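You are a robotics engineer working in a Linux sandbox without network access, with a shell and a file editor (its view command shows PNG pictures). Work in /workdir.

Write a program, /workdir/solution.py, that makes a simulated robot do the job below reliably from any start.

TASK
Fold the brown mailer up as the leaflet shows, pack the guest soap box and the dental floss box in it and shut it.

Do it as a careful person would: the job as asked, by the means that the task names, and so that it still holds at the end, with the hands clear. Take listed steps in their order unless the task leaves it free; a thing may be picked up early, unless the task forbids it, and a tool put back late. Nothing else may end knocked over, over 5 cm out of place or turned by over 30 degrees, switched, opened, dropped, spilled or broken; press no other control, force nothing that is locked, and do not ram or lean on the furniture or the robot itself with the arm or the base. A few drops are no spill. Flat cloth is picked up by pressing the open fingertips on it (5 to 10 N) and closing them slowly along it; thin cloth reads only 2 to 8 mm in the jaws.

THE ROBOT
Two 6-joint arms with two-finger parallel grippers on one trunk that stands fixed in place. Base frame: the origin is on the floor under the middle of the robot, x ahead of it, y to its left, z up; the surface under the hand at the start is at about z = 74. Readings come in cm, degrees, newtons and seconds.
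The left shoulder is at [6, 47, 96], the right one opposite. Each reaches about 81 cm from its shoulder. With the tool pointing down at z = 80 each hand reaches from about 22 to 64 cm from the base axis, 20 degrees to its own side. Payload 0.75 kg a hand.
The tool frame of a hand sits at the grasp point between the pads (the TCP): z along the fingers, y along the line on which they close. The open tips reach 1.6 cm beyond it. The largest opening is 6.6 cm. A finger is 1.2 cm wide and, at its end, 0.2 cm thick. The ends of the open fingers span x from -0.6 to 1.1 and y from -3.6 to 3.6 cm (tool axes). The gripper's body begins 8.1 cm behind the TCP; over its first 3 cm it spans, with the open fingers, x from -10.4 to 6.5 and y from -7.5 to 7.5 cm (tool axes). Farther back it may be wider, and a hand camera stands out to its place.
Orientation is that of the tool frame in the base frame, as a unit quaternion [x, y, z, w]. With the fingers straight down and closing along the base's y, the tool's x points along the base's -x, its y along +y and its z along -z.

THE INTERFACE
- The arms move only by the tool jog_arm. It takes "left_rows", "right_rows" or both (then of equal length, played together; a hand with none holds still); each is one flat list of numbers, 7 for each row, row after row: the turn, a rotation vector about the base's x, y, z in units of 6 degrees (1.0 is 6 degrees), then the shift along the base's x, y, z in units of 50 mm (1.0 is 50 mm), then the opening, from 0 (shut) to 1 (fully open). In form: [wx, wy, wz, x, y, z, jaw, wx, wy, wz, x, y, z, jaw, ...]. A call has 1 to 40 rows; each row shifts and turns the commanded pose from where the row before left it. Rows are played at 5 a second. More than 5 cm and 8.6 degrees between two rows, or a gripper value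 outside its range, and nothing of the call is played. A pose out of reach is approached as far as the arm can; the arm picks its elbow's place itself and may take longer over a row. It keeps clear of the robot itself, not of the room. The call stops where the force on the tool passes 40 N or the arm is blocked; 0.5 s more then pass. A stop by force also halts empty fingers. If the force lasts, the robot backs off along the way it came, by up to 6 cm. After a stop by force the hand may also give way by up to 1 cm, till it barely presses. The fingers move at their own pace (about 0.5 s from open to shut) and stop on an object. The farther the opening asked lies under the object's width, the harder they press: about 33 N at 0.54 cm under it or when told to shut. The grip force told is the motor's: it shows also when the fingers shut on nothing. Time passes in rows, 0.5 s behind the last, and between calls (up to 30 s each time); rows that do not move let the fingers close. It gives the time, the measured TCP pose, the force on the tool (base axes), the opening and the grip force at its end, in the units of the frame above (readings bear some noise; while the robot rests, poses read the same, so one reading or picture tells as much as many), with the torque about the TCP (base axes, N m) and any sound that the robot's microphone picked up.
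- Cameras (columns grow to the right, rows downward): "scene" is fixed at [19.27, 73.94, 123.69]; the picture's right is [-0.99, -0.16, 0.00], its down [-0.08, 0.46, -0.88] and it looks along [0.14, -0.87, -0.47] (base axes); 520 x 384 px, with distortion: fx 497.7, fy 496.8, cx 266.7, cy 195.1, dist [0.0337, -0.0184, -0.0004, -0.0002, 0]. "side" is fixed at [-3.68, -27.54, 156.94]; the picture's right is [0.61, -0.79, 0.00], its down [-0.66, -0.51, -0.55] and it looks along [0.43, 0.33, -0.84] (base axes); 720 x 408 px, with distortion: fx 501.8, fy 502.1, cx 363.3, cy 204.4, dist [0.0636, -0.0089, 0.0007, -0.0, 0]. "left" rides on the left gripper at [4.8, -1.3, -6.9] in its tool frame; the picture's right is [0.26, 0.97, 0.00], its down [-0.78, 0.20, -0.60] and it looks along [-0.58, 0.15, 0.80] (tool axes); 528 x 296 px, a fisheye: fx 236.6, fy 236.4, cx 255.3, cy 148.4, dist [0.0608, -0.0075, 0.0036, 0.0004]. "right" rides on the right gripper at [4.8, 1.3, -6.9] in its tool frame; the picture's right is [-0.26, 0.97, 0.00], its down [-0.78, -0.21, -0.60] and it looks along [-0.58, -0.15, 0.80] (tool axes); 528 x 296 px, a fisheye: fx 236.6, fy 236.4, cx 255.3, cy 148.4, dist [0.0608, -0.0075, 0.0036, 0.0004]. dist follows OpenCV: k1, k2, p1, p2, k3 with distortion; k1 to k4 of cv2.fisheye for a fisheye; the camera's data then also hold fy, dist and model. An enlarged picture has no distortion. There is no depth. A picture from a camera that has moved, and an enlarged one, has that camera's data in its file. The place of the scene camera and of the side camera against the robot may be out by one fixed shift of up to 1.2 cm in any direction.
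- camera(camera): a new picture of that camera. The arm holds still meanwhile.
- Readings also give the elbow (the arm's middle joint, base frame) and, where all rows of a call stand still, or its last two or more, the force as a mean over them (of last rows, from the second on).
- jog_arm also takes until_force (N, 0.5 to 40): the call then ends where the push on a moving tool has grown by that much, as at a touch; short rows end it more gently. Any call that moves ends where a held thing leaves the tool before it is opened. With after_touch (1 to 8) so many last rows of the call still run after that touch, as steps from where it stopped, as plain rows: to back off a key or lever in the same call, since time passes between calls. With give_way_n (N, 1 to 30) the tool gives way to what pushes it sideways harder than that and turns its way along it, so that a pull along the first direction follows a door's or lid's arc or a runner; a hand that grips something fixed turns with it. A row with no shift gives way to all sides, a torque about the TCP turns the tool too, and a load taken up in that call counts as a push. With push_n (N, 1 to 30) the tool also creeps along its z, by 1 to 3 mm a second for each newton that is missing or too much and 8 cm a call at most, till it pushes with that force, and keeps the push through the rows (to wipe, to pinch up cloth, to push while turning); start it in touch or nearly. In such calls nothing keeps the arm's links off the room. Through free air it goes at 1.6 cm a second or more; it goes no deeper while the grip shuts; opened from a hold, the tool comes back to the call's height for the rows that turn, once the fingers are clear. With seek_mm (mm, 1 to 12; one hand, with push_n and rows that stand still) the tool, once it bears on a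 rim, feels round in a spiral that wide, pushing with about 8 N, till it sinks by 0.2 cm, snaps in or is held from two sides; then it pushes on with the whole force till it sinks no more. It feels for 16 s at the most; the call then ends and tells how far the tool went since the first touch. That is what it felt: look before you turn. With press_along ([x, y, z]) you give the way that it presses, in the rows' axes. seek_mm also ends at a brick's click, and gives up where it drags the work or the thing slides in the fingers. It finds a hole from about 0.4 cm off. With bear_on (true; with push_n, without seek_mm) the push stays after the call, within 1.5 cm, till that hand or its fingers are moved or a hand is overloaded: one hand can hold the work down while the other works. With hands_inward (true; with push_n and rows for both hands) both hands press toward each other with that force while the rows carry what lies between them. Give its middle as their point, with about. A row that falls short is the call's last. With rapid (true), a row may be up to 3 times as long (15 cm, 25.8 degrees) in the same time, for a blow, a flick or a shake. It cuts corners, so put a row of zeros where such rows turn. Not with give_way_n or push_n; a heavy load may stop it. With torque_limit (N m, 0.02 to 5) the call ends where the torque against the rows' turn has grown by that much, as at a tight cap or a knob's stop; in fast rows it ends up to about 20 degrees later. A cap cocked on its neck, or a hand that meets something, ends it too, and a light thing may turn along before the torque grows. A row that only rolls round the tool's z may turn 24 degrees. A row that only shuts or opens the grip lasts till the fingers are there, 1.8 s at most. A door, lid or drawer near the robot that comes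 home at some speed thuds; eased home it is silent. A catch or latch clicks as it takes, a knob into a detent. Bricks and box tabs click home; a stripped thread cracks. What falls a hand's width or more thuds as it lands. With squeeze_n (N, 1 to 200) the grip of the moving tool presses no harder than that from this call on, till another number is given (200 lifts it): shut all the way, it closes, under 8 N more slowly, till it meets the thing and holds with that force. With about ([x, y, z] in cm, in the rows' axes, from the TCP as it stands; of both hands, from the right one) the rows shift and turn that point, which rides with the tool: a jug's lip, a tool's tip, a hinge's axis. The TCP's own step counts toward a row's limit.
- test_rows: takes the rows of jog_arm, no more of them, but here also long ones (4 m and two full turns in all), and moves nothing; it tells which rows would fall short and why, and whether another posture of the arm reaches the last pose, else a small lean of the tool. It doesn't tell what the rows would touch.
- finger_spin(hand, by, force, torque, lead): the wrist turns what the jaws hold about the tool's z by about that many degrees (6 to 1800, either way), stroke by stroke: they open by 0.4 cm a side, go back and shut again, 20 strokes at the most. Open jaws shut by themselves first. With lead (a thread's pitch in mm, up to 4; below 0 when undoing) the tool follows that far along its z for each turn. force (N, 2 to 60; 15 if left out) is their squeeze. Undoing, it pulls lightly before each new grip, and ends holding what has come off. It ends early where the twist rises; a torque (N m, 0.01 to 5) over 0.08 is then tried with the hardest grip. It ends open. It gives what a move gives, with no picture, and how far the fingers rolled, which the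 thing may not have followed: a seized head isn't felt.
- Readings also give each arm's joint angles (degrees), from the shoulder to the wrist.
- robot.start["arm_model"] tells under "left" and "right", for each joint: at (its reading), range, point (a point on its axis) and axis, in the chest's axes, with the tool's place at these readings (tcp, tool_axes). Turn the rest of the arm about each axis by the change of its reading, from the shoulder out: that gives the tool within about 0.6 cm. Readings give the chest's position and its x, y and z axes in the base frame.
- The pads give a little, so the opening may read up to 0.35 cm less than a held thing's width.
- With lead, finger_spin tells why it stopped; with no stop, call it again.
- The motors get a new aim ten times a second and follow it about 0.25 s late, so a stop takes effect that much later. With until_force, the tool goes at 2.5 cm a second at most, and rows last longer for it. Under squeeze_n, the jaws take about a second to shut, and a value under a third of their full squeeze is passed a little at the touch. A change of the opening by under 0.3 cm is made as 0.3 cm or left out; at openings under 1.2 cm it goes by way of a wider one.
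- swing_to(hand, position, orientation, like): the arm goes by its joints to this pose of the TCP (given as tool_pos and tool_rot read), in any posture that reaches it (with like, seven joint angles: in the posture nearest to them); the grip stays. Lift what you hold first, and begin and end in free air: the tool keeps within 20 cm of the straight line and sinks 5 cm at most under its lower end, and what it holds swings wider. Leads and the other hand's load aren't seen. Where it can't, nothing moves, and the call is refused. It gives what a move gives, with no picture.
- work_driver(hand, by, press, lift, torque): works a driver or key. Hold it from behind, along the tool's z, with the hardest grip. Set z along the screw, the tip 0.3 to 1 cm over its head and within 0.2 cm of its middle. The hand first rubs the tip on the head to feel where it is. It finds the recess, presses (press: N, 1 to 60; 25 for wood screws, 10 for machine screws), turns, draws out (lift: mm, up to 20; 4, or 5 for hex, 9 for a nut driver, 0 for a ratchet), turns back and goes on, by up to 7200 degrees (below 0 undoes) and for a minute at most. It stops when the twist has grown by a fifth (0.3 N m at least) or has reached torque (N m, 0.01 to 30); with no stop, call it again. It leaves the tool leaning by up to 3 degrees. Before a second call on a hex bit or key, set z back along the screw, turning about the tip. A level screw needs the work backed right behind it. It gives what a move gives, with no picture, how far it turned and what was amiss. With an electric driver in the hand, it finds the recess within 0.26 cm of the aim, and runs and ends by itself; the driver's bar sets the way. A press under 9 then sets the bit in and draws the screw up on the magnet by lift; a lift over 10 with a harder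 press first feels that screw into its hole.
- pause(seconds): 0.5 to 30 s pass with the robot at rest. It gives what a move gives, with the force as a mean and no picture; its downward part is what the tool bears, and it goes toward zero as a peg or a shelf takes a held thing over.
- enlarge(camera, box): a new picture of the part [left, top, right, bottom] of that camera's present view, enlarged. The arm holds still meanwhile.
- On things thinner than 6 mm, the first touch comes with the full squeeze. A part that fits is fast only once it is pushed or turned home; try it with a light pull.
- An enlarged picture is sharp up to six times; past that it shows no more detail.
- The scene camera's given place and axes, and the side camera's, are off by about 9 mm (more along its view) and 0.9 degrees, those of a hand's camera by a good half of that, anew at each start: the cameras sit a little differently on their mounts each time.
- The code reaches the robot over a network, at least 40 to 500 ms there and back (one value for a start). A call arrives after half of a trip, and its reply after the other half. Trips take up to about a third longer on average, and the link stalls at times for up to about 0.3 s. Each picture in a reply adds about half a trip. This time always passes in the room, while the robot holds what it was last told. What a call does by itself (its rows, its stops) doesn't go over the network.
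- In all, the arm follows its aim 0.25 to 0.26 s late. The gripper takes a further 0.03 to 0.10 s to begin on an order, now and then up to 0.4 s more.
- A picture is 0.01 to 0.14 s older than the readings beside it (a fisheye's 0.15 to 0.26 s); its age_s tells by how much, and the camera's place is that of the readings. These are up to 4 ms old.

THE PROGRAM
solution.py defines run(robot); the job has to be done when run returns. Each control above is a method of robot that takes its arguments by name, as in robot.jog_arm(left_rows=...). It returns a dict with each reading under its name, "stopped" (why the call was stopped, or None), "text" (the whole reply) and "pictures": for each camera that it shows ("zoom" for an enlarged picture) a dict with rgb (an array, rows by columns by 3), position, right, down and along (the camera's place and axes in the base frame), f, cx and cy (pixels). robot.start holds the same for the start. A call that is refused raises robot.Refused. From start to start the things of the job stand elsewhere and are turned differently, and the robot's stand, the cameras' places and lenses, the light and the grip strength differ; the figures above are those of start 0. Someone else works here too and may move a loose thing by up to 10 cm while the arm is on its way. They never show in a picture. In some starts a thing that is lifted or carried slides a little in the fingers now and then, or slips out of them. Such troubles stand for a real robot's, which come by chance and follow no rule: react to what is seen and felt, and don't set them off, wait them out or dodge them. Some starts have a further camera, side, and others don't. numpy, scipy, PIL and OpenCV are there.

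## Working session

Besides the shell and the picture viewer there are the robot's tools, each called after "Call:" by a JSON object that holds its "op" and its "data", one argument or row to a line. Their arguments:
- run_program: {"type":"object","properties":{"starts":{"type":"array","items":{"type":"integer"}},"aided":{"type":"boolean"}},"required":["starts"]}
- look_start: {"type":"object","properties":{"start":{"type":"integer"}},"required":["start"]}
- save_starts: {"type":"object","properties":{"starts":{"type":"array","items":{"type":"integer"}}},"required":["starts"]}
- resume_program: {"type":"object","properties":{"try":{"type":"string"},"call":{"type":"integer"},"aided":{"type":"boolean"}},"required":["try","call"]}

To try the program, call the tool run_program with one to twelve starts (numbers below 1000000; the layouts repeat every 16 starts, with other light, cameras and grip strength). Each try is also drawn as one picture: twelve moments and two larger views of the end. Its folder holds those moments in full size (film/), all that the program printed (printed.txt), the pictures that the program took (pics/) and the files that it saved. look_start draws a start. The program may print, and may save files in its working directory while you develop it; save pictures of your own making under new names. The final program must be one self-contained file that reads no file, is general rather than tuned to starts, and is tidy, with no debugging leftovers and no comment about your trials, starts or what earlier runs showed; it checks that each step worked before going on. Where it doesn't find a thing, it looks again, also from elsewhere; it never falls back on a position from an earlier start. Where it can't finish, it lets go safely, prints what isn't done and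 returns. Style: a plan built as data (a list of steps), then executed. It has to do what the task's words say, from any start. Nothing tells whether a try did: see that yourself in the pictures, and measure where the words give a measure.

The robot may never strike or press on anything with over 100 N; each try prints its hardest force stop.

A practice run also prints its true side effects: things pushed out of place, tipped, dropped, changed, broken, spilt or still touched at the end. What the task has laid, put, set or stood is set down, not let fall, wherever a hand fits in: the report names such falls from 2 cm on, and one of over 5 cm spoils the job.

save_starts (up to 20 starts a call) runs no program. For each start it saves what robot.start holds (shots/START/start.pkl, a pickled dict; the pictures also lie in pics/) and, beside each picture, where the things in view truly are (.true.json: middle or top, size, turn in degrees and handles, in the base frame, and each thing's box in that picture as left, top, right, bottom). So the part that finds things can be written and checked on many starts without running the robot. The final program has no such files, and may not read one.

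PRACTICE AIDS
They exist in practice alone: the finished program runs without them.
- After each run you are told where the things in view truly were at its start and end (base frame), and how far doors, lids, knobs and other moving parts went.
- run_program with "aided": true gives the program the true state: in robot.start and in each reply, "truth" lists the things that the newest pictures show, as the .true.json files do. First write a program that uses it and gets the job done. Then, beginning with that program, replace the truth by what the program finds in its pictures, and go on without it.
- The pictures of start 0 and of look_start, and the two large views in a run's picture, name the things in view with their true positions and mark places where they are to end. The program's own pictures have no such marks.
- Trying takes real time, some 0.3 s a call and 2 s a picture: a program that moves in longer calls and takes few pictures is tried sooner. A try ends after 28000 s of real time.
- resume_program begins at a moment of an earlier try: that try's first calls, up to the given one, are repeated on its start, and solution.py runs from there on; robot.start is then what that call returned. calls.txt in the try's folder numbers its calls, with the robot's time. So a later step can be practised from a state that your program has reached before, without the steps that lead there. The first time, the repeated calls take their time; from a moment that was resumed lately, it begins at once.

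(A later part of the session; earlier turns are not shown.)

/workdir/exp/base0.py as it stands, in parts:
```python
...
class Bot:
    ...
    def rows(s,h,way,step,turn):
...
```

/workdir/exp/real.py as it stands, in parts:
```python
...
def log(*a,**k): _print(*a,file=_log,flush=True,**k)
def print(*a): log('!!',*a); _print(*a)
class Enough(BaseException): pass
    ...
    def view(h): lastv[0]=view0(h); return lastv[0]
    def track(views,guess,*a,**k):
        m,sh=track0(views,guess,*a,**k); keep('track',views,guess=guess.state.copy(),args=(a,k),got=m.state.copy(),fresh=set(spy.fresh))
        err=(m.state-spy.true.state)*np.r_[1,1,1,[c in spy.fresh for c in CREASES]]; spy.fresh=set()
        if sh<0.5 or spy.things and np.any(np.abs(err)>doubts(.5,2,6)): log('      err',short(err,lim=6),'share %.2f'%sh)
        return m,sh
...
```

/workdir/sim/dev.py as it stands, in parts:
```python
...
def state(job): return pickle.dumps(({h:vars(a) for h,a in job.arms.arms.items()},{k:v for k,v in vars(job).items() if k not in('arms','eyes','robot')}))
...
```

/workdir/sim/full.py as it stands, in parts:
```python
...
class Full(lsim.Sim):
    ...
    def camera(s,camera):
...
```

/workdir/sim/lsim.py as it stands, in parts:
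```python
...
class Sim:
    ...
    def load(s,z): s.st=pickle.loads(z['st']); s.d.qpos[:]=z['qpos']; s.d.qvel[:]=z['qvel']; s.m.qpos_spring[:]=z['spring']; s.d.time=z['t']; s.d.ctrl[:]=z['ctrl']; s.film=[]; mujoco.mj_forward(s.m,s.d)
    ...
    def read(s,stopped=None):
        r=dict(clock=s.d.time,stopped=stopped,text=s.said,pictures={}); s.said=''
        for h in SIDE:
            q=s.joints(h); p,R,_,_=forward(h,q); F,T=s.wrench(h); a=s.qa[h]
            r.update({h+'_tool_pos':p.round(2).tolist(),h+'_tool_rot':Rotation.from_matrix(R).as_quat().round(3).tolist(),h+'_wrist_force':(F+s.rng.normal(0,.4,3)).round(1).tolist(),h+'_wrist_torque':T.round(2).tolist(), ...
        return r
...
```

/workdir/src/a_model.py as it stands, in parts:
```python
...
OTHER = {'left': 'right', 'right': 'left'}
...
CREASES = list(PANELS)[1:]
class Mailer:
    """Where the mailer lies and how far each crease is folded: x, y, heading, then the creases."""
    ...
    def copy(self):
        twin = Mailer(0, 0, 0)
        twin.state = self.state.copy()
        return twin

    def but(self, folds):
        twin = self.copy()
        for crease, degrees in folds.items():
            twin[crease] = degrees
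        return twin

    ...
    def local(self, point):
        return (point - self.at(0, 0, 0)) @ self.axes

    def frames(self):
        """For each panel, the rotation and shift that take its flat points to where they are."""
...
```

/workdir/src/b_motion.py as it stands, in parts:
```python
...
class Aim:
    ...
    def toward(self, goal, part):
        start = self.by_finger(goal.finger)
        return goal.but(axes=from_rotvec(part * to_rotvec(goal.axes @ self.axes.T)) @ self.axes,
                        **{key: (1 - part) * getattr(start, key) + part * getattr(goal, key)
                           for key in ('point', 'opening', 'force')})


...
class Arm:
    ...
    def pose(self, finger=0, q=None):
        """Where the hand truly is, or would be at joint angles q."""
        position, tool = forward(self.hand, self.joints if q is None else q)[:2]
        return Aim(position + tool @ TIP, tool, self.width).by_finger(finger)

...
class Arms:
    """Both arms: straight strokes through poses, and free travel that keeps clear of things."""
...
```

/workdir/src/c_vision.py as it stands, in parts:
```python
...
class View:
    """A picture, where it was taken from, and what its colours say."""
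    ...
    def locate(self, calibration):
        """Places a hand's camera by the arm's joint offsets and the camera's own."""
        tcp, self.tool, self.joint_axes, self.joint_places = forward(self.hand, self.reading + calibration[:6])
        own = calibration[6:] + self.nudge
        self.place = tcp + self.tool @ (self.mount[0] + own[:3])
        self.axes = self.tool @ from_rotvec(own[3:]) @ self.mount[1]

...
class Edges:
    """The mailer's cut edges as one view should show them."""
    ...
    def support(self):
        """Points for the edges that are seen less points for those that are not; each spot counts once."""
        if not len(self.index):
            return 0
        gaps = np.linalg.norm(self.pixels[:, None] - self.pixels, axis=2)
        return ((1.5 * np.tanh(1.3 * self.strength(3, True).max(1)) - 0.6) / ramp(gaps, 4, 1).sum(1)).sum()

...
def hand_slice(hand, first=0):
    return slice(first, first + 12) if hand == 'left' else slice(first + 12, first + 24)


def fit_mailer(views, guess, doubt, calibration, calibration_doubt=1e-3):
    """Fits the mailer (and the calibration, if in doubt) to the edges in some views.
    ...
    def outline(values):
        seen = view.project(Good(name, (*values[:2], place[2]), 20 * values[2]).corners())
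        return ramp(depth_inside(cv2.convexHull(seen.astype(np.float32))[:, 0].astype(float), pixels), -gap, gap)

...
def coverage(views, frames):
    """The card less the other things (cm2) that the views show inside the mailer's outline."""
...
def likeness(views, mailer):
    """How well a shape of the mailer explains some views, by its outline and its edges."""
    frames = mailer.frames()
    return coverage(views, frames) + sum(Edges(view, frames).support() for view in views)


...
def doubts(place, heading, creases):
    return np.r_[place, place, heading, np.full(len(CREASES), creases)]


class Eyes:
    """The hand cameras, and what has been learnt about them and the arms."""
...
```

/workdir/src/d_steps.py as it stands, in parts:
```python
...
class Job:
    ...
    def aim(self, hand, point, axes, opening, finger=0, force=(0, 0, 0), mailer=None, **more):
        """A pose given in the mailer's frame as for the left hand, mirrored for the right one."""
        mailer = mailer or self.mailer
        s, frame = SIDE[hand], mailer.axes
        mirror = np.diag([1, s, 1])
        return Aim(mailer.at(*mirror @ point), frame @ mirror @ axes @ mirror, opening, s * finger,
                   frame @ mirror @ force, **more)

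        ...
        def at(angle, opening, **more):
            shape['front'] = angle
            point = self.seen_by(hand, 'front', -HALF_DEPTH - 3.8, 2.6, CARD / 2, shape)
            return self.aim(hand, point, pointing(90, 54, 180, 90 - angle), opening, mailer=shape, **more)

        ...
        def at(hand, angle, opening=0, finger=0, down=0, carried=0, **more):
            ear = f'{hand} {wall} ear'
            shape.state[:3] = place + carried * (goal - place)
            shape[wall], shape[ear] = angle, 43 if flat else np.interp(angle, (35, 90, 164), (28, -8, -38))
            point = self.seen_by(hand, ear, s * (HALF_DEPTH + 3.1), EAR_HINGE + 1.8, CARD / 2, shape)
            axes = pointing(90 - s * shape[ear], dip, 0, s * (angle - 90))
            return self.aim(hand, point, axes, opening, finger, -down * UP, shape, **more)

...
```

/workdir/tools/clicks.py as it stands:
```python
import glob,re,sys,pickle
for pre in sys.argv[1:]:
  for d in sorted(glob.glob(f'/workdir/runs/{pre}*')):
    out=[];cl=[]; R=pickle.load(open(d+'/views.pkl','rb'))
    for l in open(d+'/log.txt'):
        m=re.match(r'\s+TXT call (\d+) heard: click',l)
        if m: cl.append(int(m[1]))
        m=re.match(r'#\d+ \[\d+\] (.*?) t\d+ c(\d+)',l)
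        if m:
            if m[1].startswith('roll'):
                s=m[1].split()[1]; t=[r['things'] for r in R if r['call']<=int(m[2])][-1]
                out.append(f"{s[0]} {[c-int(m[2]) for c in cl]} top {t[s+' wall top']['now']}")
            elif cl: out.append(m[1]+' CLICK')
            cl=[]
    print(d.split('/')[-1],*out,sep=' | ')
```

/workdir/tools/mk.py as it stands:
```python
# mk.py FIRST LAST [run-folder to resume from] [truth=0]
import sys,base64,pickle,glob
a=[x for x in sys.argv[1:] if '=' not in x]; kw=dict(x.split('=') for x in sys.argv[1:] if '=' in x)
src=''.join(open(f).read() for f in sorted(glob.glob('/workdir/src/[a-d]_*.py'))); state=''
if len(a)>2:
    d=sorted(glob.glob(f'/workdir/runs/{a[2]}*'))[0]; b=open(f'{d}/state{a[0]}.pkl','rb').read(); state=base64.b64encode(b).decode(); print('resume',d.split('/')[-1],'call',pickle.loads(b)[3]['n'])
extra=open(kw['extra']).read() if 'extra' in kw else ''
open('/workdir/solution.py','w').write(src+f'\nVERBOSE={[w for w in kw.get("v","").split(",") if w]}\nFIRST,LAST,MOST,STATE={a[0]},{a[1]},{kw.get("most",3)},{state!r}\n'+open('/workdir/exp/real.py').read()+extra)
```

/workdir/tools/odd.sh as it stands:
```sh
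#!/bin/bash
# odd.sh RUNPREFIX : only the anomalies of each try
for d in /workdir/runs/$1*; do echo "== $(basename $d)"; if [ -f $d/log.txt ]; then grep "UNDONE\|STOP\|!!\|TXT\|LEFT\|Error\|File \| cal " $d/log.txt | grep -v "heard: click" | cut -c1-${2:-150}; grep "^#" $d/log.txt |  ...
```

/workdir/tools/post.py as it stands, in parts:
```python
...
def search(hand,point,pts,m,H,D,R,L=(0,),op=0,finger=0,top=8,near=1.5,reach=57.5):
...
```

Call:
{"op": "run_program", "data": {
  "starts": [19,21,24,31],
  "aided": true
}}

```text
start 19: the program ran to its end; ended at 1109 s after 598 calls; force stops 0; side effects: none; picture: runs/087_start19/film.png
truly, at the start (base frame, cm): brown mailer middle [43.6, 0.8, 74.1], turned -157.0 degrees; guest soap box middle [67.2, 34.4, 74.9], turned 73.0 degrees; brown mailer inside top [43.8, 0.5, 74.3], turned -157.0 degrees; dental floss box middle [26.8, -20.0, 74.8], turned -71.0 degrees; brown mailer right back ear middle [36.8, -10.6, 74.1], turned to 0.0 degrees (shut 90.0, open 0.0); brown mailer right wall top middle [29.8, -5.0, 74.1], turned to -0.0 degrees (shut 90.0, open 0.0); brown mailer right inner wall middle [26.9, -6.2, 74.1], turned to -0.0 degrees (shut 90.0, open 0.0); brown mailer right lid wing middle [40.8, -17.7, 74.1], turned to 0.0 degrees (shut 90.0, open 0.0); brown mailer right outer wall middle [32.8, -3.7, 74.1], turned to -0.0 degrees (shut 90.0, open 0.0); brown mailer back wall middle [46.8, -6.6, 74.1], turned to -0.0 degrees (shut 90.0, open 0.0); brown mailer lid middle [49.8, -13.9, 74.1], turned to -0.0 degrees (shut 90.0, open 0.0); brown mailer right front ear middle [30.7, 3.9, 74.1], turned to -0.0 degrees (shut 90.0, open 0.0); brown mailer tuck flap middle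 [52.8, -20.8, 74.1], turned to -0.0 degrees (shut 90.0, open 0.0); brown mailer front wall middle [40.5, 8.2, 74.1], turned to 0.0 degrees (shut 90.0, open 0.0); brown mailer left lid wing middle [58.9, -10.1, 74.1], turned to 0.0 degrees (shut 90.0, open 0.0); brown mailer left back ear middle [56.6, -2.3, 74.1], turned to 0.0 degrees (shut 90.0, open 0.0)
truly, at the end (base frame, cm): brown mailer middle [42.0, -2.2, 74.2], turned -88.0 degrees; guest soap box middle [42.2, 0.7, 75.2], turned 1.0 degrees; brown mailer inside top [42.4, -2.2, 74.3], turned -88.0 degrees; dental floss box middle [42.3, -4.8, 75.2], turned 2.0 degrees; brown mailer right wall top middle [42.2, -10.7, 79.9], turned to 94.9 degrees (shut 90.0, open 0.0); brown mailer right front ear middle [39.3, -10.8, 76.9], turned to 89.4 degrees (shut 90.0, open 0.0); brown mailer right outer wall middle [42.2, -11.1, 77.1], turned to 89.5 degrees (shut 90.0, open 0.0); brown mailer right lid wing middle [42.3, -9.7, 77.6], turned to 96.7 degrees (shut 90.0, open 0.0); brown mailer left wall top middle [41.7, 6.3, 79.9], turned to 94.1 degrees (shut 90.0, open 0.0); brown mailer right inner wall middle [42.2, -10.3, 77.1], turned to 84.4 degrees (shut 90.0, open 0.0); brown mailer right back ear middle [45.1, -10.6, 76.9], turned to 89.5 degrees (shut 90.0, open 0.0); brown mailer left front ear middle [38.8, 6.2, 76.9], turned to 89.4 degrees (shut 90.0, open 0.0); brown mailer left outer wall middle [41.7, 6.6, 77.1], turned to 89.5 degrees (shut 90.0, open 0.0); brown mailer left inner wall middle [41.7, 5.9, 77.1], turned to 85.1 degrees (shut 90.0, open 0.0); brown mailer left lid wing middle [41.9, 5.2, 77.6], turned to 98.6 degrees (shut 90.0, open 0.0); brown mailer lid middle [42.0, -2.2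, 79.7], turned to 91.5 degrees (shut 90.0, open 0.0)
truly, parts that move: brown mailer right back ear turns from 90 (shut) to 0 (open) degrees: 0 at the start, -34.2 to 145.9 on the way, 89.5 at the end; brown mailer right wall top turns from 90 (shut) to 0 (open) degrees: -0 at the start, -0 to 98.9 on the way, 94.9 at the end; brown mailer right inner wall turns from 90 (shut) to 0 (open) degrees: -0 at the start, -0 to 99.5 on the way, 84.4 at the end; brown mailer right lid wing turns from 90 (shut) to 0 (open) degrees: 0 at the start, 0 to 163.8 on the way, 96.7 at the end; brown mailer right outer wall turns from 90 (shut) to 0 (open) degrees: -0 at the start, -0 to 90.5 on the way, 89.5 at the end; brown mailer back wall turns from 90 (shut) to 0 (open) degrees: -0 at the start, -0 to 91 on the way, 90.9 at the end; brown mailer lid turns from 90 (shut) to 0 (open) degrees: -0 at the start, -0.9 to 91.5 on the way, 91.5 at the end; brown mailer right front ear turns from 90 (shut) to 0 (open) degrees: -0 at the start, -36.1 to 148.6 on the way, 89.4 at the end

start 21: the program ran to its end; ended at 1057 s after 544 calls; force stops 0; side effects: none; picture: runs/087_start21/film.png
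truly, at the start (base frame, cm): brown mailer middle [33.5, 3.7, 74.1], turned -78.0 degrees; guest soap box middle [43.1, 23.4, 74.9], turned 89.0 degrees; brown mailer inside top [33.9, 3.8, 74.3], turned -78.0 degrees; dental floss box middle [38.7, -28.7, 74.8], turned 28.0 degrees; brown mailer left outer wall middle [31.0, 15.2, 74.1], turned to -0.0 degrees (shut 90.0, open 0.0); brown mailer right wall top middle [36.6, -11.0, 74.1], turned to -0.0 degrees (shut 90.0, open 0.0); brown mailer left wall top middle [30.4, 18.3, 74.1], turned to -0.0 degrees (shut 90.0, open 0.0); brown mailer right inner wall middle [37.3, -14.1, 74.1], turned to -0.0 degrees (shut 90.0, open 0.0); brown mailer right outer wall middle [35.9, -7.8, 74.1], turned to -0.0 degrees (shut 90.0, open 0.0); brown mailer left back ear middle [39.0, 15.8, 74.1], turned to 0.0 degrees (shut 90.0, open 0.0); brown mailer right front ear middle [28.0, -8.5, 74.1], turned to -0.0 degrees (shut 90.0, open 0.0); brown mailer left inner wall middle [29.7, 21.4, 74.1], turned to -0.0 degrees (shut 90.0, open 0.0); brown mailer left front ear middle [23.5, 12.5, 74.1], turned to -0.0 degrees (shut 90.0, open 0.0); brown mailer back wall middle [41.4, 5.3, 74.1], turned to -0.0 degrees (shut 90.0, open 0.0); brown mailer right back ear middle [43.5, -5.2, 74.1], turned to 0.0 degrees (shut 90.0, open 0.0); brown mailer front wall middle [25.6, 2.0, 74.1], turned to 0.0 degrees (shut 90.0, open 0.0)
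truly, at the end (base frame, cm): brown mailer middle [40.9, 0.2, 74.1], turned -87.0 degrees; guest soap box middle [41.5, 2.9, 75.2], turned 3.0 degrees; brown mailer inside top [41.3, 0.2, 74.3], turned -87.0 degrees; dental floss box middle [41.6, -2.7, 75.1], turned -177.0 degrees; brown mailer left wall top middle [40.5, 8.7, 79.9], turned to 94.2 degrees (shut 90.0, open 0.0); brown mailer right wall top middle [41.3, -8.3, 79.9], turned to 94.2 degrees (shut 90.0, open 0.0); brown mailer left front ear middle [37.6, 8.5, 76.9], turned to 89.4 degrees (shut 90.0, open 0.0); brown mailer left outer wall middle [40.5, 9.0, 77.1], turned to 89.5 degrees (shut 90.0, open 0.0); brown mailer right front ear middle [38.4, -8.5, 76.9], turned to 89.4 degrees (shut 90.0, open 0.0); brown mailer left lid wing middle [40.7, 7.6, 77.6], turned to 96.5 degrees (shut 90.0, open 0.0); brown mailer left inner wall middle [40.6, 8.3, 77.1], turned to 85.1 degrees (shut 90.0, open 0.0); brown mailer right outer wall middle [41.4, -8.7, 77.1], turned to 89.5 degrees (shut 90.0, open 0.0); brown mailer right lid wing middle [41.4, -7.3, 77.6], turned to 95.5 degrees (shut 90.0, open 0.0); brown mailer right inner wall middle [41.3, -8.0, 77.1], turned to 85.1 degrees (shut 90.0, open 0.0); brown mailer left back ear middle [43.4, 8.8, 76.9], turned to 89.5 degrees (shut 90.0, open 0.0); brown mailer right back ear middle [44.2, -8.2, 76.9], turned to 89.5 degrees (shut 90.0, open 0.0)
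truly, parts that move: brown mailer left outer wall turns from 90 (shut) to 0 (open) degrees: -0 at the start, -0 to 90.5 on the way, 89.5 at the end; brown mailer right wall top turns from 90 (shut) to 0 (open) degrees: -0 at the start, -0 to 98.1 on the way, 94.2 at the end; brown mailer left wall top turns from 90 (shut) to 0 (open) degrees: -0 at the start, -0 to 97.9 on the way, 94.2 at the end; brown mailer right inner wall turns from 90 (shut) to 0 (open) degrees: -0 at the start, -0 to 93.8 on the way, 85.1 at the end; brown mailer right outer wall turns from 90 (shut) to 0 (open) degrees: -0 at the start, -0 to 90.5 on the way, 89.5 at the end; brown mailer left back ear turns from 90 (shut) to 0 (open) degrees: 0 at the start, -36.7 to 146.2 on the way, 89.5 at the end; brown mailer right front ear turns from 90 (shut) to 0 (open) degrees: -0 at the start, -38.2 to 146.8 on the way, 89.4 at the end; brown mailer left inner wall turns from 90 (shut) to 0 (open) degrees: -0 at the start, -0 to 93.5 on the way, 85.1 at the end

start 24: the program ran to its end; ended at 1032 s after 530 calls; force stops 0; side effects: none; picture: runs/087_start24/film.png
truly, at the start (base frame, cm): brown mailer middle [33.1, 7.1, 74.1], turned -77.0 degrees; guest soap box middle [53.9, 39.0, 74.9], turned 57.0 degrees; brown mailer inside top [33.4, 7.2, 74.3], turned -77.0 degrees; dental floss box middle [34.6, -19.8, 74.8], turned -174.0 degrees; brown mailer left lid wing middle [46.3, 20.4, 74.1], turned to 0.0 degrees (shut 90.0, open 0.0); brown mailer left back ear middle [38.3, 19.4, 74.1], turned to 0.0 degrees (shut 90.0, open 0.0); brown mailer left inner wall middle [28.9, 24.8, 74.1], turned to -0.0 degrees (shut 90.0, open 0.0); brown mailer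 left wall top middle [29.6, 21.7, 74.1], turned to -0.0 degrees (shut 90.0, open 0.0); brown mailer left outer wall middle [30.3, 18.6, 74.1], turned to -0.0 degrees (shut 90.0, open 0.0); brown mailer lid middle [48.6, 10.8, 74.1], turned to -0.0 degrees (shut 90.0, open 0.0); brown mailer tuck flap middle [55.9, 12.6, 74.1], turned to -0.0 degrees (shut 90.0, open 0.0); brown mailer back wall middle [40.9, 9.0, 74.1], turned to -0.0 degrees (shut 90.0, open 0.0); brown mailer right front ear middle [27.9, -5.1, 74.1], turned to -0.0 degrees (shut 90.0, open 0.0); brown mailer right outer wall middle [35.8, -4.3, 74.1], turned to -0.0 degrees (shut 90.0, open 0.0); brown mailer front wall middle [25.3, 5.3, 74.1], turned to 0.0 degrees (shut 90.0, open 0.0); brown mailer right wall top middle [36.5, -7.4, 74.1], turned to -0.0 degrees (shut 90.0, open 0.0)
truly, at the end (base frame, cm): brown mailer middle [40.1, -0.1, 74.1], turned -85.0 degrees; guest soap box middle [40.3, 2.4, 75.2], turned -175.0 degrees; brown mailer inside top [40.5, -0.1, 74.3], turned -85.0 degrees; dental floss box middle [40.8, -3.2, 75.1], turned 5.0 degrees; brown mailer left wall top middle [39.4, 8.4, 79.9], turned to 94.2 degrees (shut 90.0, open 0.0); brown mailer right wall top middle [40.8, -8.6, 79.9], turned to 94.4 degrees (shut 90.0, open 0.0); brown mailer left outer wall middle [39.4, 8.7, 77.1], turned to 89.5 degrees (shut 90.0, open 0.0); brown mailer left front ear middle [36.5, 8.1, 76.9], turned to 89.4 degrees (shut 90.0, open 0.0); brown mailer right front ear middle [37.9, -8.9, 76.9], turned to 89.4 degrees (shut 90.0, open 0.0); brown mailer left lid wing middle [39.6, 7.2, 77.6], turned to 98.4 degrees (shut 90.0, open 0.0); brown mailer left inner wall middle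 [39.4, 8.0, 77.1], turned to 85.0 degrees (shut 90.0, open 0.0); brown mailer right outer wall middle [40.8, -9.0, 77.1], turned to 89.5 degrees (shut 90.0, open 0.0); brown mailer right lid wing middle [40.8, -7.5, 77.6], turned to 97.6 degrees (shut 90.0, open 0.0); brown mailer right inner wall middle [40.8, -8.2, 77.1], turned to 84.9 degrees (shut 90.0, open 0.0); brown mailer left back ear middle [42.2, 8.6, 76.9], turned to 89.5 degrees (shut 90.0, open 0.0); brown mailer lid middle [40.1, -0.1, 79.7], turned to 91.5 degrees (shut 90.0, open 0.0)
truly, parts that move: brown mailer left lid wing turns from 90 (shut) to 0 (open) degrees: 0 at the start, 0 to 165.9 on the way, 98.4 at the end; brown mailer left back ear turns from 90 (shut) to 0 (open) degrees: 0 at the start, -36.6 to 146.3 on the way, 89.5 at the end; brown mailer left inner wall turns from 90 (shut) to 0 (open) degrees: -0 at the start, -0 to 96.4 on the way, 85 at the end; brown mailer left wall top turns from 90 (shut) to 0 (open) degrees: -0 at the start, -0 to 99 on the way, 94.2 at the end; brown mailer left outer wall turns from 90 (shut) to 0 (open) degrees: -0 at the start, -0 to 90.4 on the way, 89.5 at the end; brown mailer lid turns from 90 (shut) to 0 (open) degrees: -0 at the start, -2 to 91.5 on the way, 91.5 at the end; brown mailer tuck flap turns from 90 (shut) to 0 (open) degrees: -0 at the start, -0 to 117.9 on the way, 88.1 at the end; brown mailer back wall turns from 90 (shut) to 0 (open) degrees: -0 at the start, -0 to 91.3 on the way, 91.1 at the end

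start 31: the program ran to its end; ended at 1198 s after 577 calls; force stops 0; side effects: none; picture: runs/087_start31/film.png
truly, at the start (base frame, cm): brown mailer middle [37.5, -8.0, 74.1], turned -113.0 degrees; guest soap box middle [44.5, 18.0, 74.9], turned -41.0 degrees; brown mailer inside top [37.9, -8.1, 74.3], turned -113.0 degrees; dental floss box middle [40.9, -38.6, 74.8], turned 140.0 degrees; brown mailer left front ear middle [34.4, 5.0, 74.1], turned to -0.0 degrees (shut 90.0, open 0.0); brown mailer left wall top middle [43.3, 5.8, 74.1], turned to -0.0 degrees (shut 90.0, open 0.0); brown mailer left outer wall middle [42.1, 2.9, 74.1], turned to -0.0 degrees (shut 90.0, open 0.0); brown mailer left inner wall middle [44.6, 8.7, 74.1], turned to -0.0 degrees (shut 90.0, open 0.0); brown mailer front wall middle [30.1, -4.8, 74.1], turned to 0.0 degrees (shut 90.0, open 0.0); brown mailer right lid wing middle [48.4, -23.2, 74.1], turned to 0.0 degrees (shut 90.0, open 0.0); brown mailer right back ear middle [40.6, -20.9, 74.1], turned to 0.0 degrees (shut 90.0, open 0.0); brown mailer left back ear middle [49.0, -1.1, 74.1], turned to 0.0 degrees (shut 90.0, open 0.0); brown mailer right inner wall middle [30.5, -24.7, 74.1], turned to -0.0 degrees (shut 90.0, open 0.0); brown mailer right wall top middle [31.7, -21.8, 74.1], turned to -0.0 degrees (shut 90.0, open 0.0); brown mailer right outer wall middle [32.9, -18.8, 74.1], turned to -0.0 degrees (shut 90.0, open 0.0); brown mailer back wall middle [44.9, -11.1, 74.1], turned to -0.0 degrees (shut 90.0, open 0.0)
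truly, at the end (base frame, cm): brown mailer middle [40.8, -0.1, 74.1], turned -87.0 degrees; guest soap box middle [41.1, 2.6, 75.2], turned -177.0 degrees; brown mailer inside top [41.2, -0.1, 74.3], turned -87.0 degrees; dental floss box middle [41.4, -3.1, 75.1], turned 3.0 degrees; brown mailer left wall top middle [40.4, 8.4, 79.9], turned to 94.7 degrees (shut 90.0, open 0.0); brown mailer right wall top middle [41.2, -8.6, 79.9], turned to 94.2 degrees (shut 90.0, open 0.0); brown mailer left front ear middle [37.5, 8.2, 76.9], turned to 89.4 degrees (shut 90.0, open 0.0); brown mailer left outer wall middle [40.4, 8.7, 77.1], turned to 89.5 degrees (shut 90.0, open 0.0); brown mailer left lid wing middle [40.6, 7.4, 77.6], turned to 95.5 degrees (shut 90.0, open 0.0); brown mailer right outer wall middle [41.2, -9.0, 77.1], turned to 89.5 degrees (shut 90.0, open 0.0); brown mailer left inner wall middle [40.4, 8.0, 77.1], turned to 84.6 degrees (shut 90.0, open 0.0); brown mailer right lid wing middle [41.3, -7.6, 77.6], turned to 96.4 degrees (shut 90.0, open 0.0); brown mailer right inner wall middle [41.2, -8.2, 77.1], turned to 85.1 degrees (shut 90.0, open 0.0); brown mailer left back ear middle [43.2, 8.5, 76.9], turned to 89.5 degrees (shut 90.0, open 0.0); brown mailer right back ear middle [44.1, -8.5, 76.9], turned to 89.5 degrees (shut 90.0, open 0.0); brown mailer lid middle [40.8, -0.1, 79.7], turned to 91.5 degrees (shut 90.0, open 0.0)
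truly, parts that move: brown mailer left front ear turns from 90 (shut) to 0 (open) degrees: -0 at the start, -37.9 to 148.3 on the way, 89.4 at the end; brown mailer left wall top turns from 90 (shut) to 0 (open) degrees: -0 at the start, -0.1 to 99 on the way, 94.7 at the end; brown mailer left outer wall turns from 90 (shut) to 0 (open) degrees: -0 at the start, -0 to 90.4 on the way, 89.5 at the end; brown mailer left inner wall turns from 90 (shut) to 0 (open) degrees: -0 at the start, -0 to 97.2 on the way, 84.6 at the end; brown mailer front wall turns from 90 (shut) to 0 (open) degrees: 0 at the start, 0 to 150.6 on the way, 89.3 at the end; brown mailer right lid wing turns from 90 (shut) to 0 (open) degrees: 0 at the start, 0 to 164.8 on the way, 96.4 at the end; brown mailer right back ear turns from 90 (shut) to 0 (open) degrees: 0 at the start, -37.7 to 146.1 on the way, 89.5 at the end; brown mailer left back ear turns from 90 (shut) to 0 (open) degrees: 0 at the start, -37.4 to 147.6 on the way, 89.5 at the end
Trouble with "pack the dental floss box": the dental floss box is not where it was
```

```bash
cd /workdir && tools/odd.sh 087 130 | grep -v "held thing left"; python3 tools/clicks.py 087
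```

```text
== 087_start19
   cal [ 44.29   0.67 -67.95] err [ 0.69 -0.13 -0.95] share 0.83
#4 [3] line mailer up t84 c80 M 44.9 0.2 -49.5 |  UNDONE
#5 [3] line mailer up t97 c89 M 44.2 -1.0 -26.4 |  UNDONE
#6 [3] line mailer up t108 c97 M 42.2 -2.4 -5.0 |  UNDONE
#8 [4] lift left back ear t148 c127 M 42.3 -2.5 -2.1 |  UNDONE
#9 [4] lift left back ear t167 c137 M 42.3 -2.4 -2.1 |  UNDONE
#20 [16] lift right side t522 c307 M 43.0 -3.5 0.9 |  UNDONE
#37 [32] tuck flap in t1055 c576 M 42.6 -2.4 1.9 | lid=55 tuck=100 UNDONE
LEFT []
#39 [33] press lid shut t1102 c595 M 42.7 -2.4 2.2 | back=90 
== 087_start21
   cal [33.26  3.41 11.89] err [-0.24 -0.29 -0.11] share 0.84
#31 [32] tuck flap in t1000 c520 M 40.6 0.1 2.6 | lid=43 tuck=73 UNDONE
LEFT []
#33 [33] press lid shut t1051 c541 M 40.6 -0.2 1.4 | lid=91 
== 087_start24
   cal [33.09  7.18 13.13] err [-0.01  0.08  0.13] share 0.77
#14 [16] lift right side t445 c239 M 41.0 -0.1 0.2 |  UNDONE
LEFT []
#32 [33] press lid shut t1025 c527 M 39.9 -0.1 3.0 |  
== 087_start31
   cal [ 37.37  -8.08 -23.07] err [-0.13 -0.08 -0.07] share 0.86
#3 [3] line mailer up t84 c65 M 35.7 -0.9 -15.5 |  UNDONE
#15 [16] lift right side t503 c251 M 41.0 -0.5 -0.9 |  UNDONE
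!! Trouble with "pack the dental floss box": the dental floss box is not where it was
#25 [25] pack dental floss box t850 c413 M 41.0 -0.3 -0.9 |  [ 40.6 -38.7] UNDONE
LEFT []
#34 [33] press lid shut t1191 c574 M 40.7 -0.3 2.5 |  
087_start19 | l [-5] top 79.9 | r [-5] top 79.7
087_start21 | l [-5] top 85.8 | r [-5] top 85.4
087_start24 | l [-5] top 82.8 | r [-5] top 83.1
087_start31 | l [-5] top 82.1 | r [-5] top 82.6
```

```bash
cd /workdir && grep -B4 -A3 "!!" runs/087_start31/log.txt | cut -c1-120; python3 - <<'EOF'
import pickle,glob,re
for d in sorted(glob.glob('/workdir/runs/07[239]*')+glob.glob('/workdir/runs/087*')):
    R=[r for r in pickle.load(open(d+'/views.pkl','rb')) if r['kind']=='track' and r['step']==32]
    r=R[0]; t=r['true']; g=r['got']; n=len(R)-1
    print(d[-11:],'tries',n,'err',(g-t)[:3].round(1),'front/back/lid/tuck',t[3:7].round(),'seen',g[3:7].round(),'wings',t[[9,15]].round(),'after',R[1]['true'][5:7].round())
EOF
```

```text
      err M -0.1 -0.3 0.2 | lt=7 li=-8 rt=6 ri=-8 share 0.86
      err M -0.1 -0.3 0.1 | lt=7 li=-8 rt=6 ri=-8 share 0.84
#24 [24] pack guest soap box t824 c397 M 41.0 -0.3 -0.9 |  [41.4  2.5] 
      spot none dental floss box [ 40.65 -38.72  74.  ]
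!! Trouble with "pack the dental floss box": the dental floss box is not where it was
      err M -0.1 -0.3 0.1 | lt=7 li=-8 rt=6 ri=-8 share 0.84
#25 [25] pack dental floss box t850 c413 M 41.0 -0.3 -0.9 |  [ 40.6 -38.7] UNDONE
      spot none dental floss box NoneTraceback (most recent call last):
  File "<stdin>", line 5, in <module>
IndexError: list index out of range
```

```bash
cd /workdir && grep -A8 "^#25" runs/087_start31/log.txt | grep -v " err M" | cut -c1-120; python3 - <<'EOF'
import pickle,glob,re
for d in sorted(glob.glob('/workdir/runs/07[239]*')+glob.glob('/workdir/runs/087*')):
    i=int(re.search(r'\[(\d+)\] tuck flap in',open(d+'/log.txt').read())[1]); A=pickle.load(open(d+'/views.pkl','rb'))
    T=[r for r in A if r['kind']=='track']; k=[j for j,r in enumerate(T) if r['step']==i]
    r=T[k[0]-1]; t=r['true']; g=r['got']
    print(d.split('/')[-1].replace('start',''),len(k),'err',*(g-t)[:3].round(1),'| F/B/L/T',*t[3:7].astype(int),'seen',*g[3:7].astype(int),'| w',*t[[9,15]].astype(int),'after',*T[k[0]]['true'][[3,4,5,6,9,15]].astype(int))
print([(r['call'],r['things']['dental floss box']['centre']) for r in A if r['kind']=='spot' and r['step']==25][:5])
EOF
```

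```text
#25 [25] pack dental floss box t850 c413 M 41.0 -0.3 -0.9 |  [ 40.6 -38.7] UNDONE
      spot none dental floss box None
      spot none dental floss box [41.42  2.42 74.3 ]
      spot none dental floss box [41.34 -2.98 74.3 ]
      spot none dental floss box None
      spot none dental floss box [41.42  2.42 74.3 ]
#26 [25] pack dental floss box t944 c467 M 41.0 -0.3 -0.9 |  [41.3 -3.2] 
072_2 1 err 0.0 0.1 0.5 | F/B/L/T 89 90 41 63 seen 88 91 39 66 | w 96 97 after 89 91 87 91 96 96
072_4 1 err 0.6 -0.1 -0.5 | F/B/L/T 89 90 42 63 seen 89 91 40 67 | w 93 97 after 89 91 90 88 93 96
072_5 1 err -0.1 -0.2 -0.1 | F/B/L/T 90 90 40 62 seen 88 91 39 59 | w 98 97 after 89 91 88 90 98 97
072_7 1 err 0.3 0.5 -0.9 | F/B/L/T 89 90 38 62 seen 89 91 38 63 | w 96 95 after 89 91 85 93 96 95
073_1 1 err 0.2 0.0 -1.2 | F/B/L/T 90 90 39 62 seen 89 92 37 55 | w 97 96 after 89 91 84 94 96 96
073_10 1 err -0.2 0.2 0.5 | F/B/L/T 89 90 38 62 seen 89 92 37 59 | w 95 96 after 89 91 86 93 95 96
073_3 1 err 0.9 -0.2 -1.4 | F/B/L/T 90 90 38 63 seen 89 91 36 66 | w 97 97 after 89 91 86 93 96 96
073_6 1 err 0.3 -0.1 0.3 | F/B/L/T 89 90 39 63 seen 89 91 39 62 | w 96 95 after 89 91 87 91 96 95
073_8 2 err 0.2 0.3 -1.2 | F/B/L/T 90 90 37 62 seen 89 91 37 62 | w 98 97 after 90 90 43 70 96 96
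073_9 1 err -0.1 0.2 -0.3 | F/B/L/T 89 90 38 63 seen 89 89 38 60 | w 96 98 after 89 91 86 93 96 98
079_11 1 err 1.4 0.1 -0.7 | F/B/L/T 89 90 39 62 seen 89 91 38 66 | w 96 97 after 89 91 86 92 96 96
079_12 1 err 0.4 -0.5 -2.2 | F/B/L/T 90 90 39 63 seen 89 91 38 62 | w 97 98 after 89 90 90 88 97 98
079_13 1 err -0.5 0.2 -0.4 | F/B/L/T 89 90 40 63 seen 89 91 39 66 | w 98 95 after 89 90 88 90 98 95
079_14 2 err -0.5 0.6 0.9 | F/B/L/T 90 90 36 64 seen 89 90 36 61 | w 97 96 after 90 90 42 72 96 96
079_15 2 err -0.2 -0.1 0.5 | F/B/L/T 89 88 39 61 seen 89 89 39 62 | w 97 97 after 89 89 39 61 97 97
079_16 1 err -0.2 -0.5 0.6 | F/B/L/T 90 90 41 63 seen 89 92 38 63 | w 95 98 after 89 91 90 89 95 98
087_19 2 err 0.8 -0.1 -1.6 | F/B/L/T 90 90 38 62 seen 89 92 36 65 | w 98 96 after 89 90 89 90 98 96
087_21 2 err -0.4 -0.1 -0.4 | F/B/L/T 89 90 39 62 seen 89 90 38 65 | w 97 95 after 90 90 44 69 96 95
087_24 1 err -0.1 0.2 -0.9 | F/B/L/T 89 90 40 63 seen 89 90 39 66 | w 98 97 after 89 91 82 96 98 97
087_31 1 err -0.0 -0.1 -1.0 | F/B/L/T 89 90 39 62 seen 89 91 38 64 | w 95 96 after 89 91 86 93 95 96
[(400, [40.9, -38.6, 74.8]), (403, [40.9, -38.6, 74.8]), (407, [39.7, -29.3, 74.8]), (416, [39.7, -29.3, 74.8]), (421, [39.7, -29.3, 74.8])]
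```

```bash
cd /workdir && grep -B2 -A4 "^#37" runs/087_start19/log.txt | cut -c1-120; cat > tools/lidfit.py <<'EOF'
import pickle,glob,sys
for f in('a_model','b_motion','c_vision','d_steps'): exec(open(f'/workdir/src/{f}.py').read())
def load(r):
    V=[View(*v) for v in r['views']]
    for v in V: v.locate(r['cal'][hand_slice(v.hand)])
    return V
def draw(V,m):
    ims=[]
    for v in V:
        im=v.picture['rgb'].copy()
        for p in Edges(v,m.frames()).pixels: cv2.circle(im,tuple(int(round(x)) for x in p),1,(255,0,0),-1)
        ims.append(im)
    return np.hstack(ims)
if __name__=='__main__':
    r=[r for r in pickle.load(open(glob.glob(f'/workdir/runs/{sys.argv[1]}*/views.pkl')[0],'rb')) if r['kind']=='track' and r['call']==int(sys.argv[2])][0]
    V=load(r); rows=[]
    for k in('guess','got'):
        m=Mailer(0,0,0); m.state=r[k]; print(k,m.state[:7].round(1),round(likeness(V,m))); rows.append(draw(V,m))
    print(r['true'][:7].round(1),r['fresh']&{'lid','tuck'})
    cv2.imwrite('/workdir/view/a.png',np.vstack(rows)[:,:,::-1])
EOF
python3 tools/lidfit.py 087_start19 576
```

```text
   STOP call 569 stopped in row 31 (left hand): the held thing left the tool; the commanded pose is now the measured one
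      err M 0.6 -0.2 -0.1 | lid=-35 tuck=10 share 0.53
#37 [32] tuck flap in t1055 c576 M 42.6 -2.4 1.9 | lid=55 tuck=100 UNDONE
      err M 0.6 -0.2 -0.2 |  share 0.86
#38 [32] tuck flap in t1082 c586 M 42.6 -2.4 1.8 | back=96 lid=86 tuck=93 
      err M 0.7 -0.2 0.2 |  share 0.87
#39 [33] press lid shut t1102 c595 M 42.7 -2.4 2.2 | back=90 
guess [42.4 -2.2  2.4 89.  89.  83.  93. ] 419
got [ 42.6  -2.4   1.9  89.   91.   54.5 100.2] 450
[42.  -2.2  2.  89.5 90.9 89.1 90.5] {'lid', 'tuck'}
```

View /workdir/view/a.png

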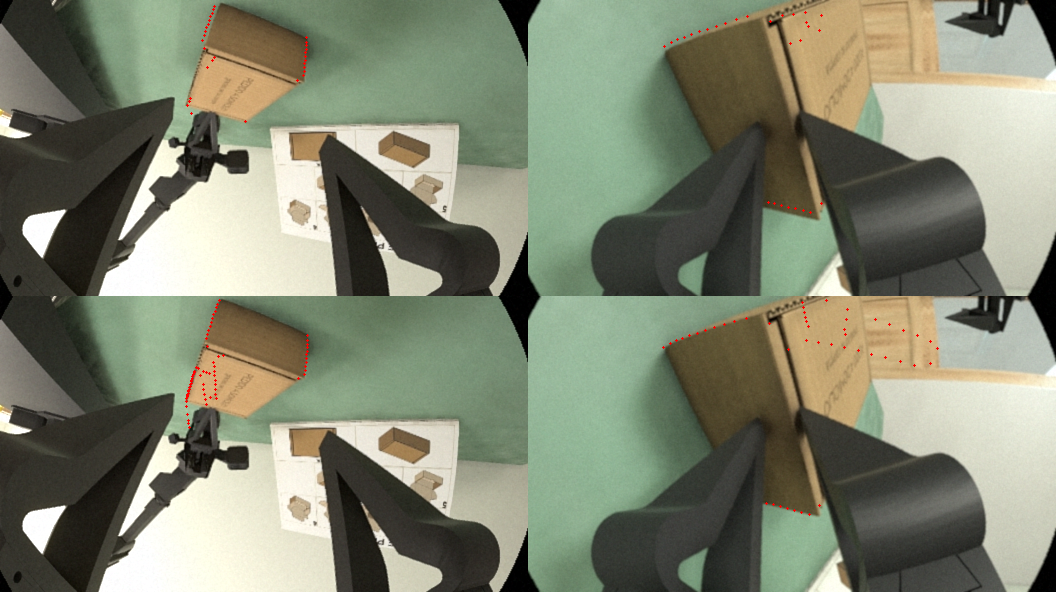

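```bash
cd /workdir && tools/e <<'EOF'
sub(V,"return rival if rival[0] > best[0] + 4 else best","return rival if rival[0] > best[0] + 4 and rival[1] > best[1] - 0.12 else best")
sub(V,'''    """The card less the other things (cm2) that the views show inside the mailer's outline."""''',
      '''    """The card less the other things (roughly in cm2) that the views show inside the mailer's outline."""''')
sub(V,"        total += view.evidence[mask > 0].sum() / 9\n","        total += view.evidence[mask > 0].sum() / 9 * min(1, np.linalg.norm(view.place - shifts[0]) / 27) ** 2\n")
EOF
cat > tools/retrack.py <<'EOF'
import sys; sys.path.insert(0,'/workdir/tools'); A=sys.argv[1:]
from lidfit import *
from multiprocessing import Pool
def one(d):
    out=[];n=0
    for r in pickle.load(open(d+'/views.pkl','rb')):
        if r['kind']!='track' or not r['args'][0][0]: continue
        e=Eyes(None,None); e.calibration=r['cal']; m=Mailer(0,0,0); m.state=r['guess'].copy(); g,sh=e.track(load(r),m,*r['args'][0]); n+=1
        ch=np.nonzero(np.abs(g.state-r['got'])>doubts(.5,2,6))[0]
        if len(ch): out.append(f"{d[-11:]} c{r['call']} [{r['step']}] share {sh:.2f} "+' '.join(f"{(['x','y','h']+CREASES)[i]}: {r['got'][i]:.0f}->{g.state[i]:.0f} ({r['true'][i]:.0f})" for i in ch))
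    return n,out
with Pool(2) as p: R=p.map(one,[d for a in A for d in sorted(glob.glob(f'/workdir/runs/{a}*'))],1)
print(sum(n for n,o in R),*[l for n,o in R for l in o],sep='\n')
EOF
export OMP_NUM_THREADS=1; time timeout 570 python3 tools/retrack.py 073 079 087 | cut -c1-170
```

```text
452
/073_start3 c535 [23] share 0.49 right outer: 59->68 (49)
/073_start8 c557 [32] share 0.88 lid: 41->87 (43) tuck: 75->93 (71)
079_start14 c567 [32] share 0.85 lid: 41->82 (43) tuck: 84->93 (72)
079_start14 c577 [32] share 0.96 lid: 69->86 (68) tuck: 108->93 (104)
079_start16 c341 [21] share 0.67 y: -1->-0 (0) left outer: 85->93 (90) left top: 59->90 (82) left inner: 73->90 (97)
087_start19 c576 [32] share 0.85 lid: 55->85 (89) tuck: 100->93 (90)
087_start24 c353 [23] share 0.72 right top: 89->59 (83) right inner: 89->73 (96)
real	2m41.235s
user	5m10.375s
sys	0m2.238s
```

```bash
cd /workdir && cat > /tmp/t.py <<'EOF'
import sys; sys.path.insert(0,'/workdir/tools')
from lidfit import *
rows=[]
for run,call in [('073_start8',557),('079_start14',567),('087_start21',520),('079_start14',577),('087_start19',576),('087_start19',595)]:
    r=[r for r in pickle.load(open(f'/workdir/runs/{run}/views.pkl','rb')) if r['kind']=='track' and r['call']==call][0]; V=load(r); m=Mailer(0,0,0); m.state=r['guess'].copy()
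    doubt=doubts(0.6,3,[0.3 if c in r['args'][0][1] else 4 for c in CREASES]); print(run,call,'true',r['true'][5:7].round())
    for lid,tuck in[(85,93),(43,72),(55,100)]:
        g,_,sh=fit_mailer(V,m.but({'lid':lid,'tuck':tuck}),doubt,r['cal']); F=g.frames()
        print('   ',g.state[5:7].round(),'share %.2f'%sh,'cov',[round(coverage([v],F)) for v in V],'sup',[round(Edges(v,F).support()) for v in V],'n',[len(Edges(v,F).index) for v in V])
    if call in(557,577): rows.append(np.hstack([v.picture['rgb'] for v in V]))
cv2.imwrite('/workdir/view/a.png',np.vstack(rows)[:,:,::-1])
EOF
python3 /tmp/t.py
```

```text
073_start8 557 true [43. 71.]
    [87. 93.] share 0.90 cov [113, 154] sup [20, 18] n [26, 23]
    [42. 73.] share 0.79 cov [136, 244] sup [46, 34] n [66, 54]
    [ 45. 102.] share 0.63 cov [130, 237] sup [34, 30] n [75, 55]
079_start14 567 true [43. 72.]
    [82. 93.] share 0.82 cov [120, 162] sup [15, 18] n [23, 21]
    [41. 83.] share 0.75 cov [140, 242] sup [50, 30] n [87, 51]
    [44. 92.] share 0.70 cov [137, 240] sup [45, 30] n [85, 49]
087_start21 520 true [45. 69.]
    [88. 93.] share 0.72 cov [112, 151] sup [19, 16] n [25, 22]
    [45. 71.] share 0.74 cov [135, 227] sup [52, 33] n [81, 57]
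    [ 46. 103.] share 0.55 cov [126, 227] sup [32, 29] n [71, 57]
079_start14 577 true [ 68. 104.]
    [86. 93.] share 0.92 cov [119, 162] sup [18, 16] n [28, 20]
    [40. 72.] share 0.35 cov [97, 74] sup [22, -10] n [96, 86]
    [ 61. 102.] share 0.72 cov [122, 151] sup [28, 19] n [52, 32]
087_start19 576 true [89. 90.]
    [85. 93.] share 0.85 cov [107, 160] sup [22, 18] n [30, 21]
    [50. 72.] share 0.37 cov [95, 180] sup [10, 9] n [72, 42]
    [ 55. 101.] share 0.52 cov [103, 178] sup [16, 7] n [72, 48]
087_start19 595 true [92. 88.]
    [84. 93.] share 0.93 cov [109, 103] sup [21, 20] n [31, 30]
    [48. 72.] share 0.38 cov [88, 100] sup [11, 12] n [75, 76]
    [ 56. 100.] share 0.68 cov [95, 92] sup [27, 23] n [47, 44]
```

View /workdir/view/a.png

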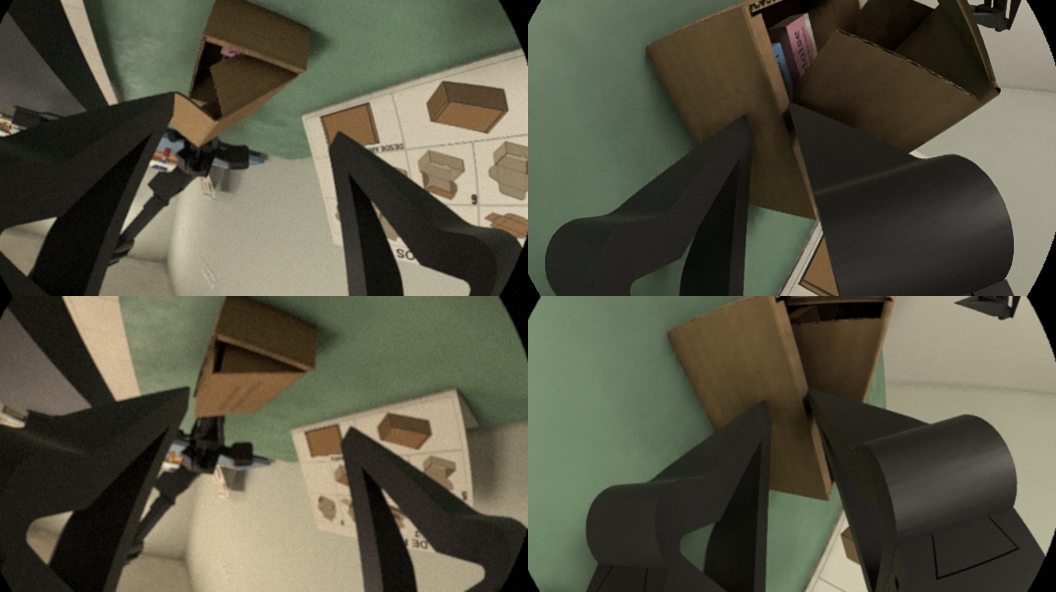

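```bash
cd /workdir && tools/e <<'EOF'
sub(V,"return rival if rival[0] > best[0] + 4 and rival[1] > best[1] - 0.12 else best","return rival if rival[0] > best[0] + 4 else best")
sub(V,"return likeness(views, mailer), share, mailer","return likeness(views, mailer) + 80 * share, share, mailer")
EOF
export OMP_NUM_THREADS=1; timeout 570 python3 tools/retrack.py 072 073 079 087 | cut -c1-170
```

```text
561
/072_start2 c374 [23] share 0.78 right top: 89->74 (80) right inner: 89->82 (99)
079_start14 c121 [4] share 0.05 x: 34->25 (34) y: 0->10 (-0) h: -4->-40 (-4) left back ear: 18->11 (20)
079_start14 c577 [32] share 0.96 lid: 69->86 (68) tuck: 108->93 (104)
079_start16 c341 [21] share 0.67 y: -1->-0 (0) left outer: 85->93 (90) left top: 59->90 (82) left inner: 73->90 (97)
087_start19 c576 [32] share 0.85 lid: 55->85 (89) tuck: 100->93 (90)
087_start21 c244 [15] share 0.11 x: 41->37 (41) y: -0->-12 (0) h: 1->-9 (1) back: 87->93 (87) tuck: 0->-7 (-0)
087_start21 c255 [16] share 0.17 x: 41->37 (41) y: -0->-12 (0) h: 0->-10 (0) tuck: 0->-6 (-0) right outer: 0->75 (0)
087_start24 c239 [16] share 0.12 x: 41->37 (41) y: -0->-10 (0) h: 0->-11 (0)
087_start24 c248 [16] share 0.16 x: 41->38 (41) y: -0->-12 (-0) h: 0->-9 (0) right wing: -2->5 (0) right outer: 7->108 (6)
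087_start24 c353 [23] share 0.72 right top: 89->59 (83) right inner: 89->73 (96)
```

```bash
cd /workdir && tools/e <<'EOF'
sub(V,"/ 9 * min(1, np.linalg.norm(view.place - shifts[0]) / 27) ** 2\n","/ 9 * view.weight\n")
sub(V,"        self.nudge = np.zeros(6)\n        if hand:","        self.nudge, self.weight = np.zeros(6), 1\n        if hand:")
sub(V,"""4 for crease in CREASES])

        def fitted""","""4 for crease in CREASES])
        for view in views:
            view.weight = min(1, np.linalg.norm(view.place - guess.at(0, 0, 0)) / 27) ** 2

        def fitted""")
EOF
export OMP_NUM_THREADS=1; timeout 570 python3 tools/retrack.py 072 073 079 087 | cut -c1-170; python3 - <<'EOF'
import glob,re
L=[]
for f in glob.glob('/workdir/runs/07[239]*/log.txt')+glob.glob('/workdir/runs/087*/log.txt'):
    ls=open(f).read().split('\n')
    for i,l in enumerate(ls):
        m=re.search(r'err M.*share ([\d.]+)',l)
        if m and float(m[1])<0.53: L.append((m[1],f.split('/')[-2],next(re.search(r'\[\d+\]',x)[0] for x in ls[i:] if x.startswith('#'))))
print(sorted(L))
EOF
```

```text
561
/072_start2 c374 [23] share 0.78 right top: 89->74 (80) right inner: 89->82 (99)
079_start14 c577 [32] share 0.96 lid: 69->86 (68) tuck: 108->93 (104)
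079_start16 c341 [21] share 0.67 y: -1->-0 (0) left outer: 85->93 (90) left top: 59->90 (82) left inner: 73->90 (97)
087_start19 c576 [32] share 0.85 lid: 55->85 (89) tuck: 100->93 (90)
087_start24 c353 [23] share 0.72 right top: 89->59 (83) right inner: 89->73 (96)
[('0.49', '073_start3', '[22]'), ('0.49', '079_start14', '[18]'), ('0.51', '072_start7', '[22]'), ('0.51', '073_start3', '[23]'), ('0.51', '079_start14', '[19]'), ('0.51', '087_start19', '[22]'), ('0.52', '072_start7', '[16]'), ('0.52', '073_start3', '[15]'), ('0.52', '079_start14', '[17]')]
```

```bash
cd /workdir && tools/e <<'EOF'
sub(D,"if share > 0.42:","if share > 0.4:")
EOF
cp -r src keep/src_088; cat > exp/x_tk.py <<'EOF'

_stroke=Arms.stroke
def _rep_stroke(A,paths,**k):
    spy=A.robot; (hand,path),=paths.items(); a=A[hand]
    parts=[path[:-6],path[-6:-2],path[-2:]] if len(path)>9 else [[a.aim.toward(path[0],f).but(rows=2)] for f in(.33,.67,1)]+[path[1:]] if len(path)==2 and path[0].rows==5 else [path]
    for part in parts:
        _stroke(A,{hand:part},**k)
        if len(parts)==1: continue
        spy.fresh=set(); spy.camera(camera=OTHER[hand]); spy.camera(camera=hand); t=spy.true
        log('lo',t.local(a.pose(1).point).round(1),'up',t.local(a.pose(-1).point).round(1),'F',a.force.round(),*[f"{n[0]}{t[n]:.0f}{'' if n in spy.fresh else '?'}" for n in('front','back','lid','tuck')],t.state[:3],spy.things['brown mailer']['tilt'])
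Arms.stroke=_rep_stroke
EOF
python3 tools/mk.py 30 32 087_start21 most=1 extra=exp/x_tk.py
```

```text
resume 087_start21 call 507
```

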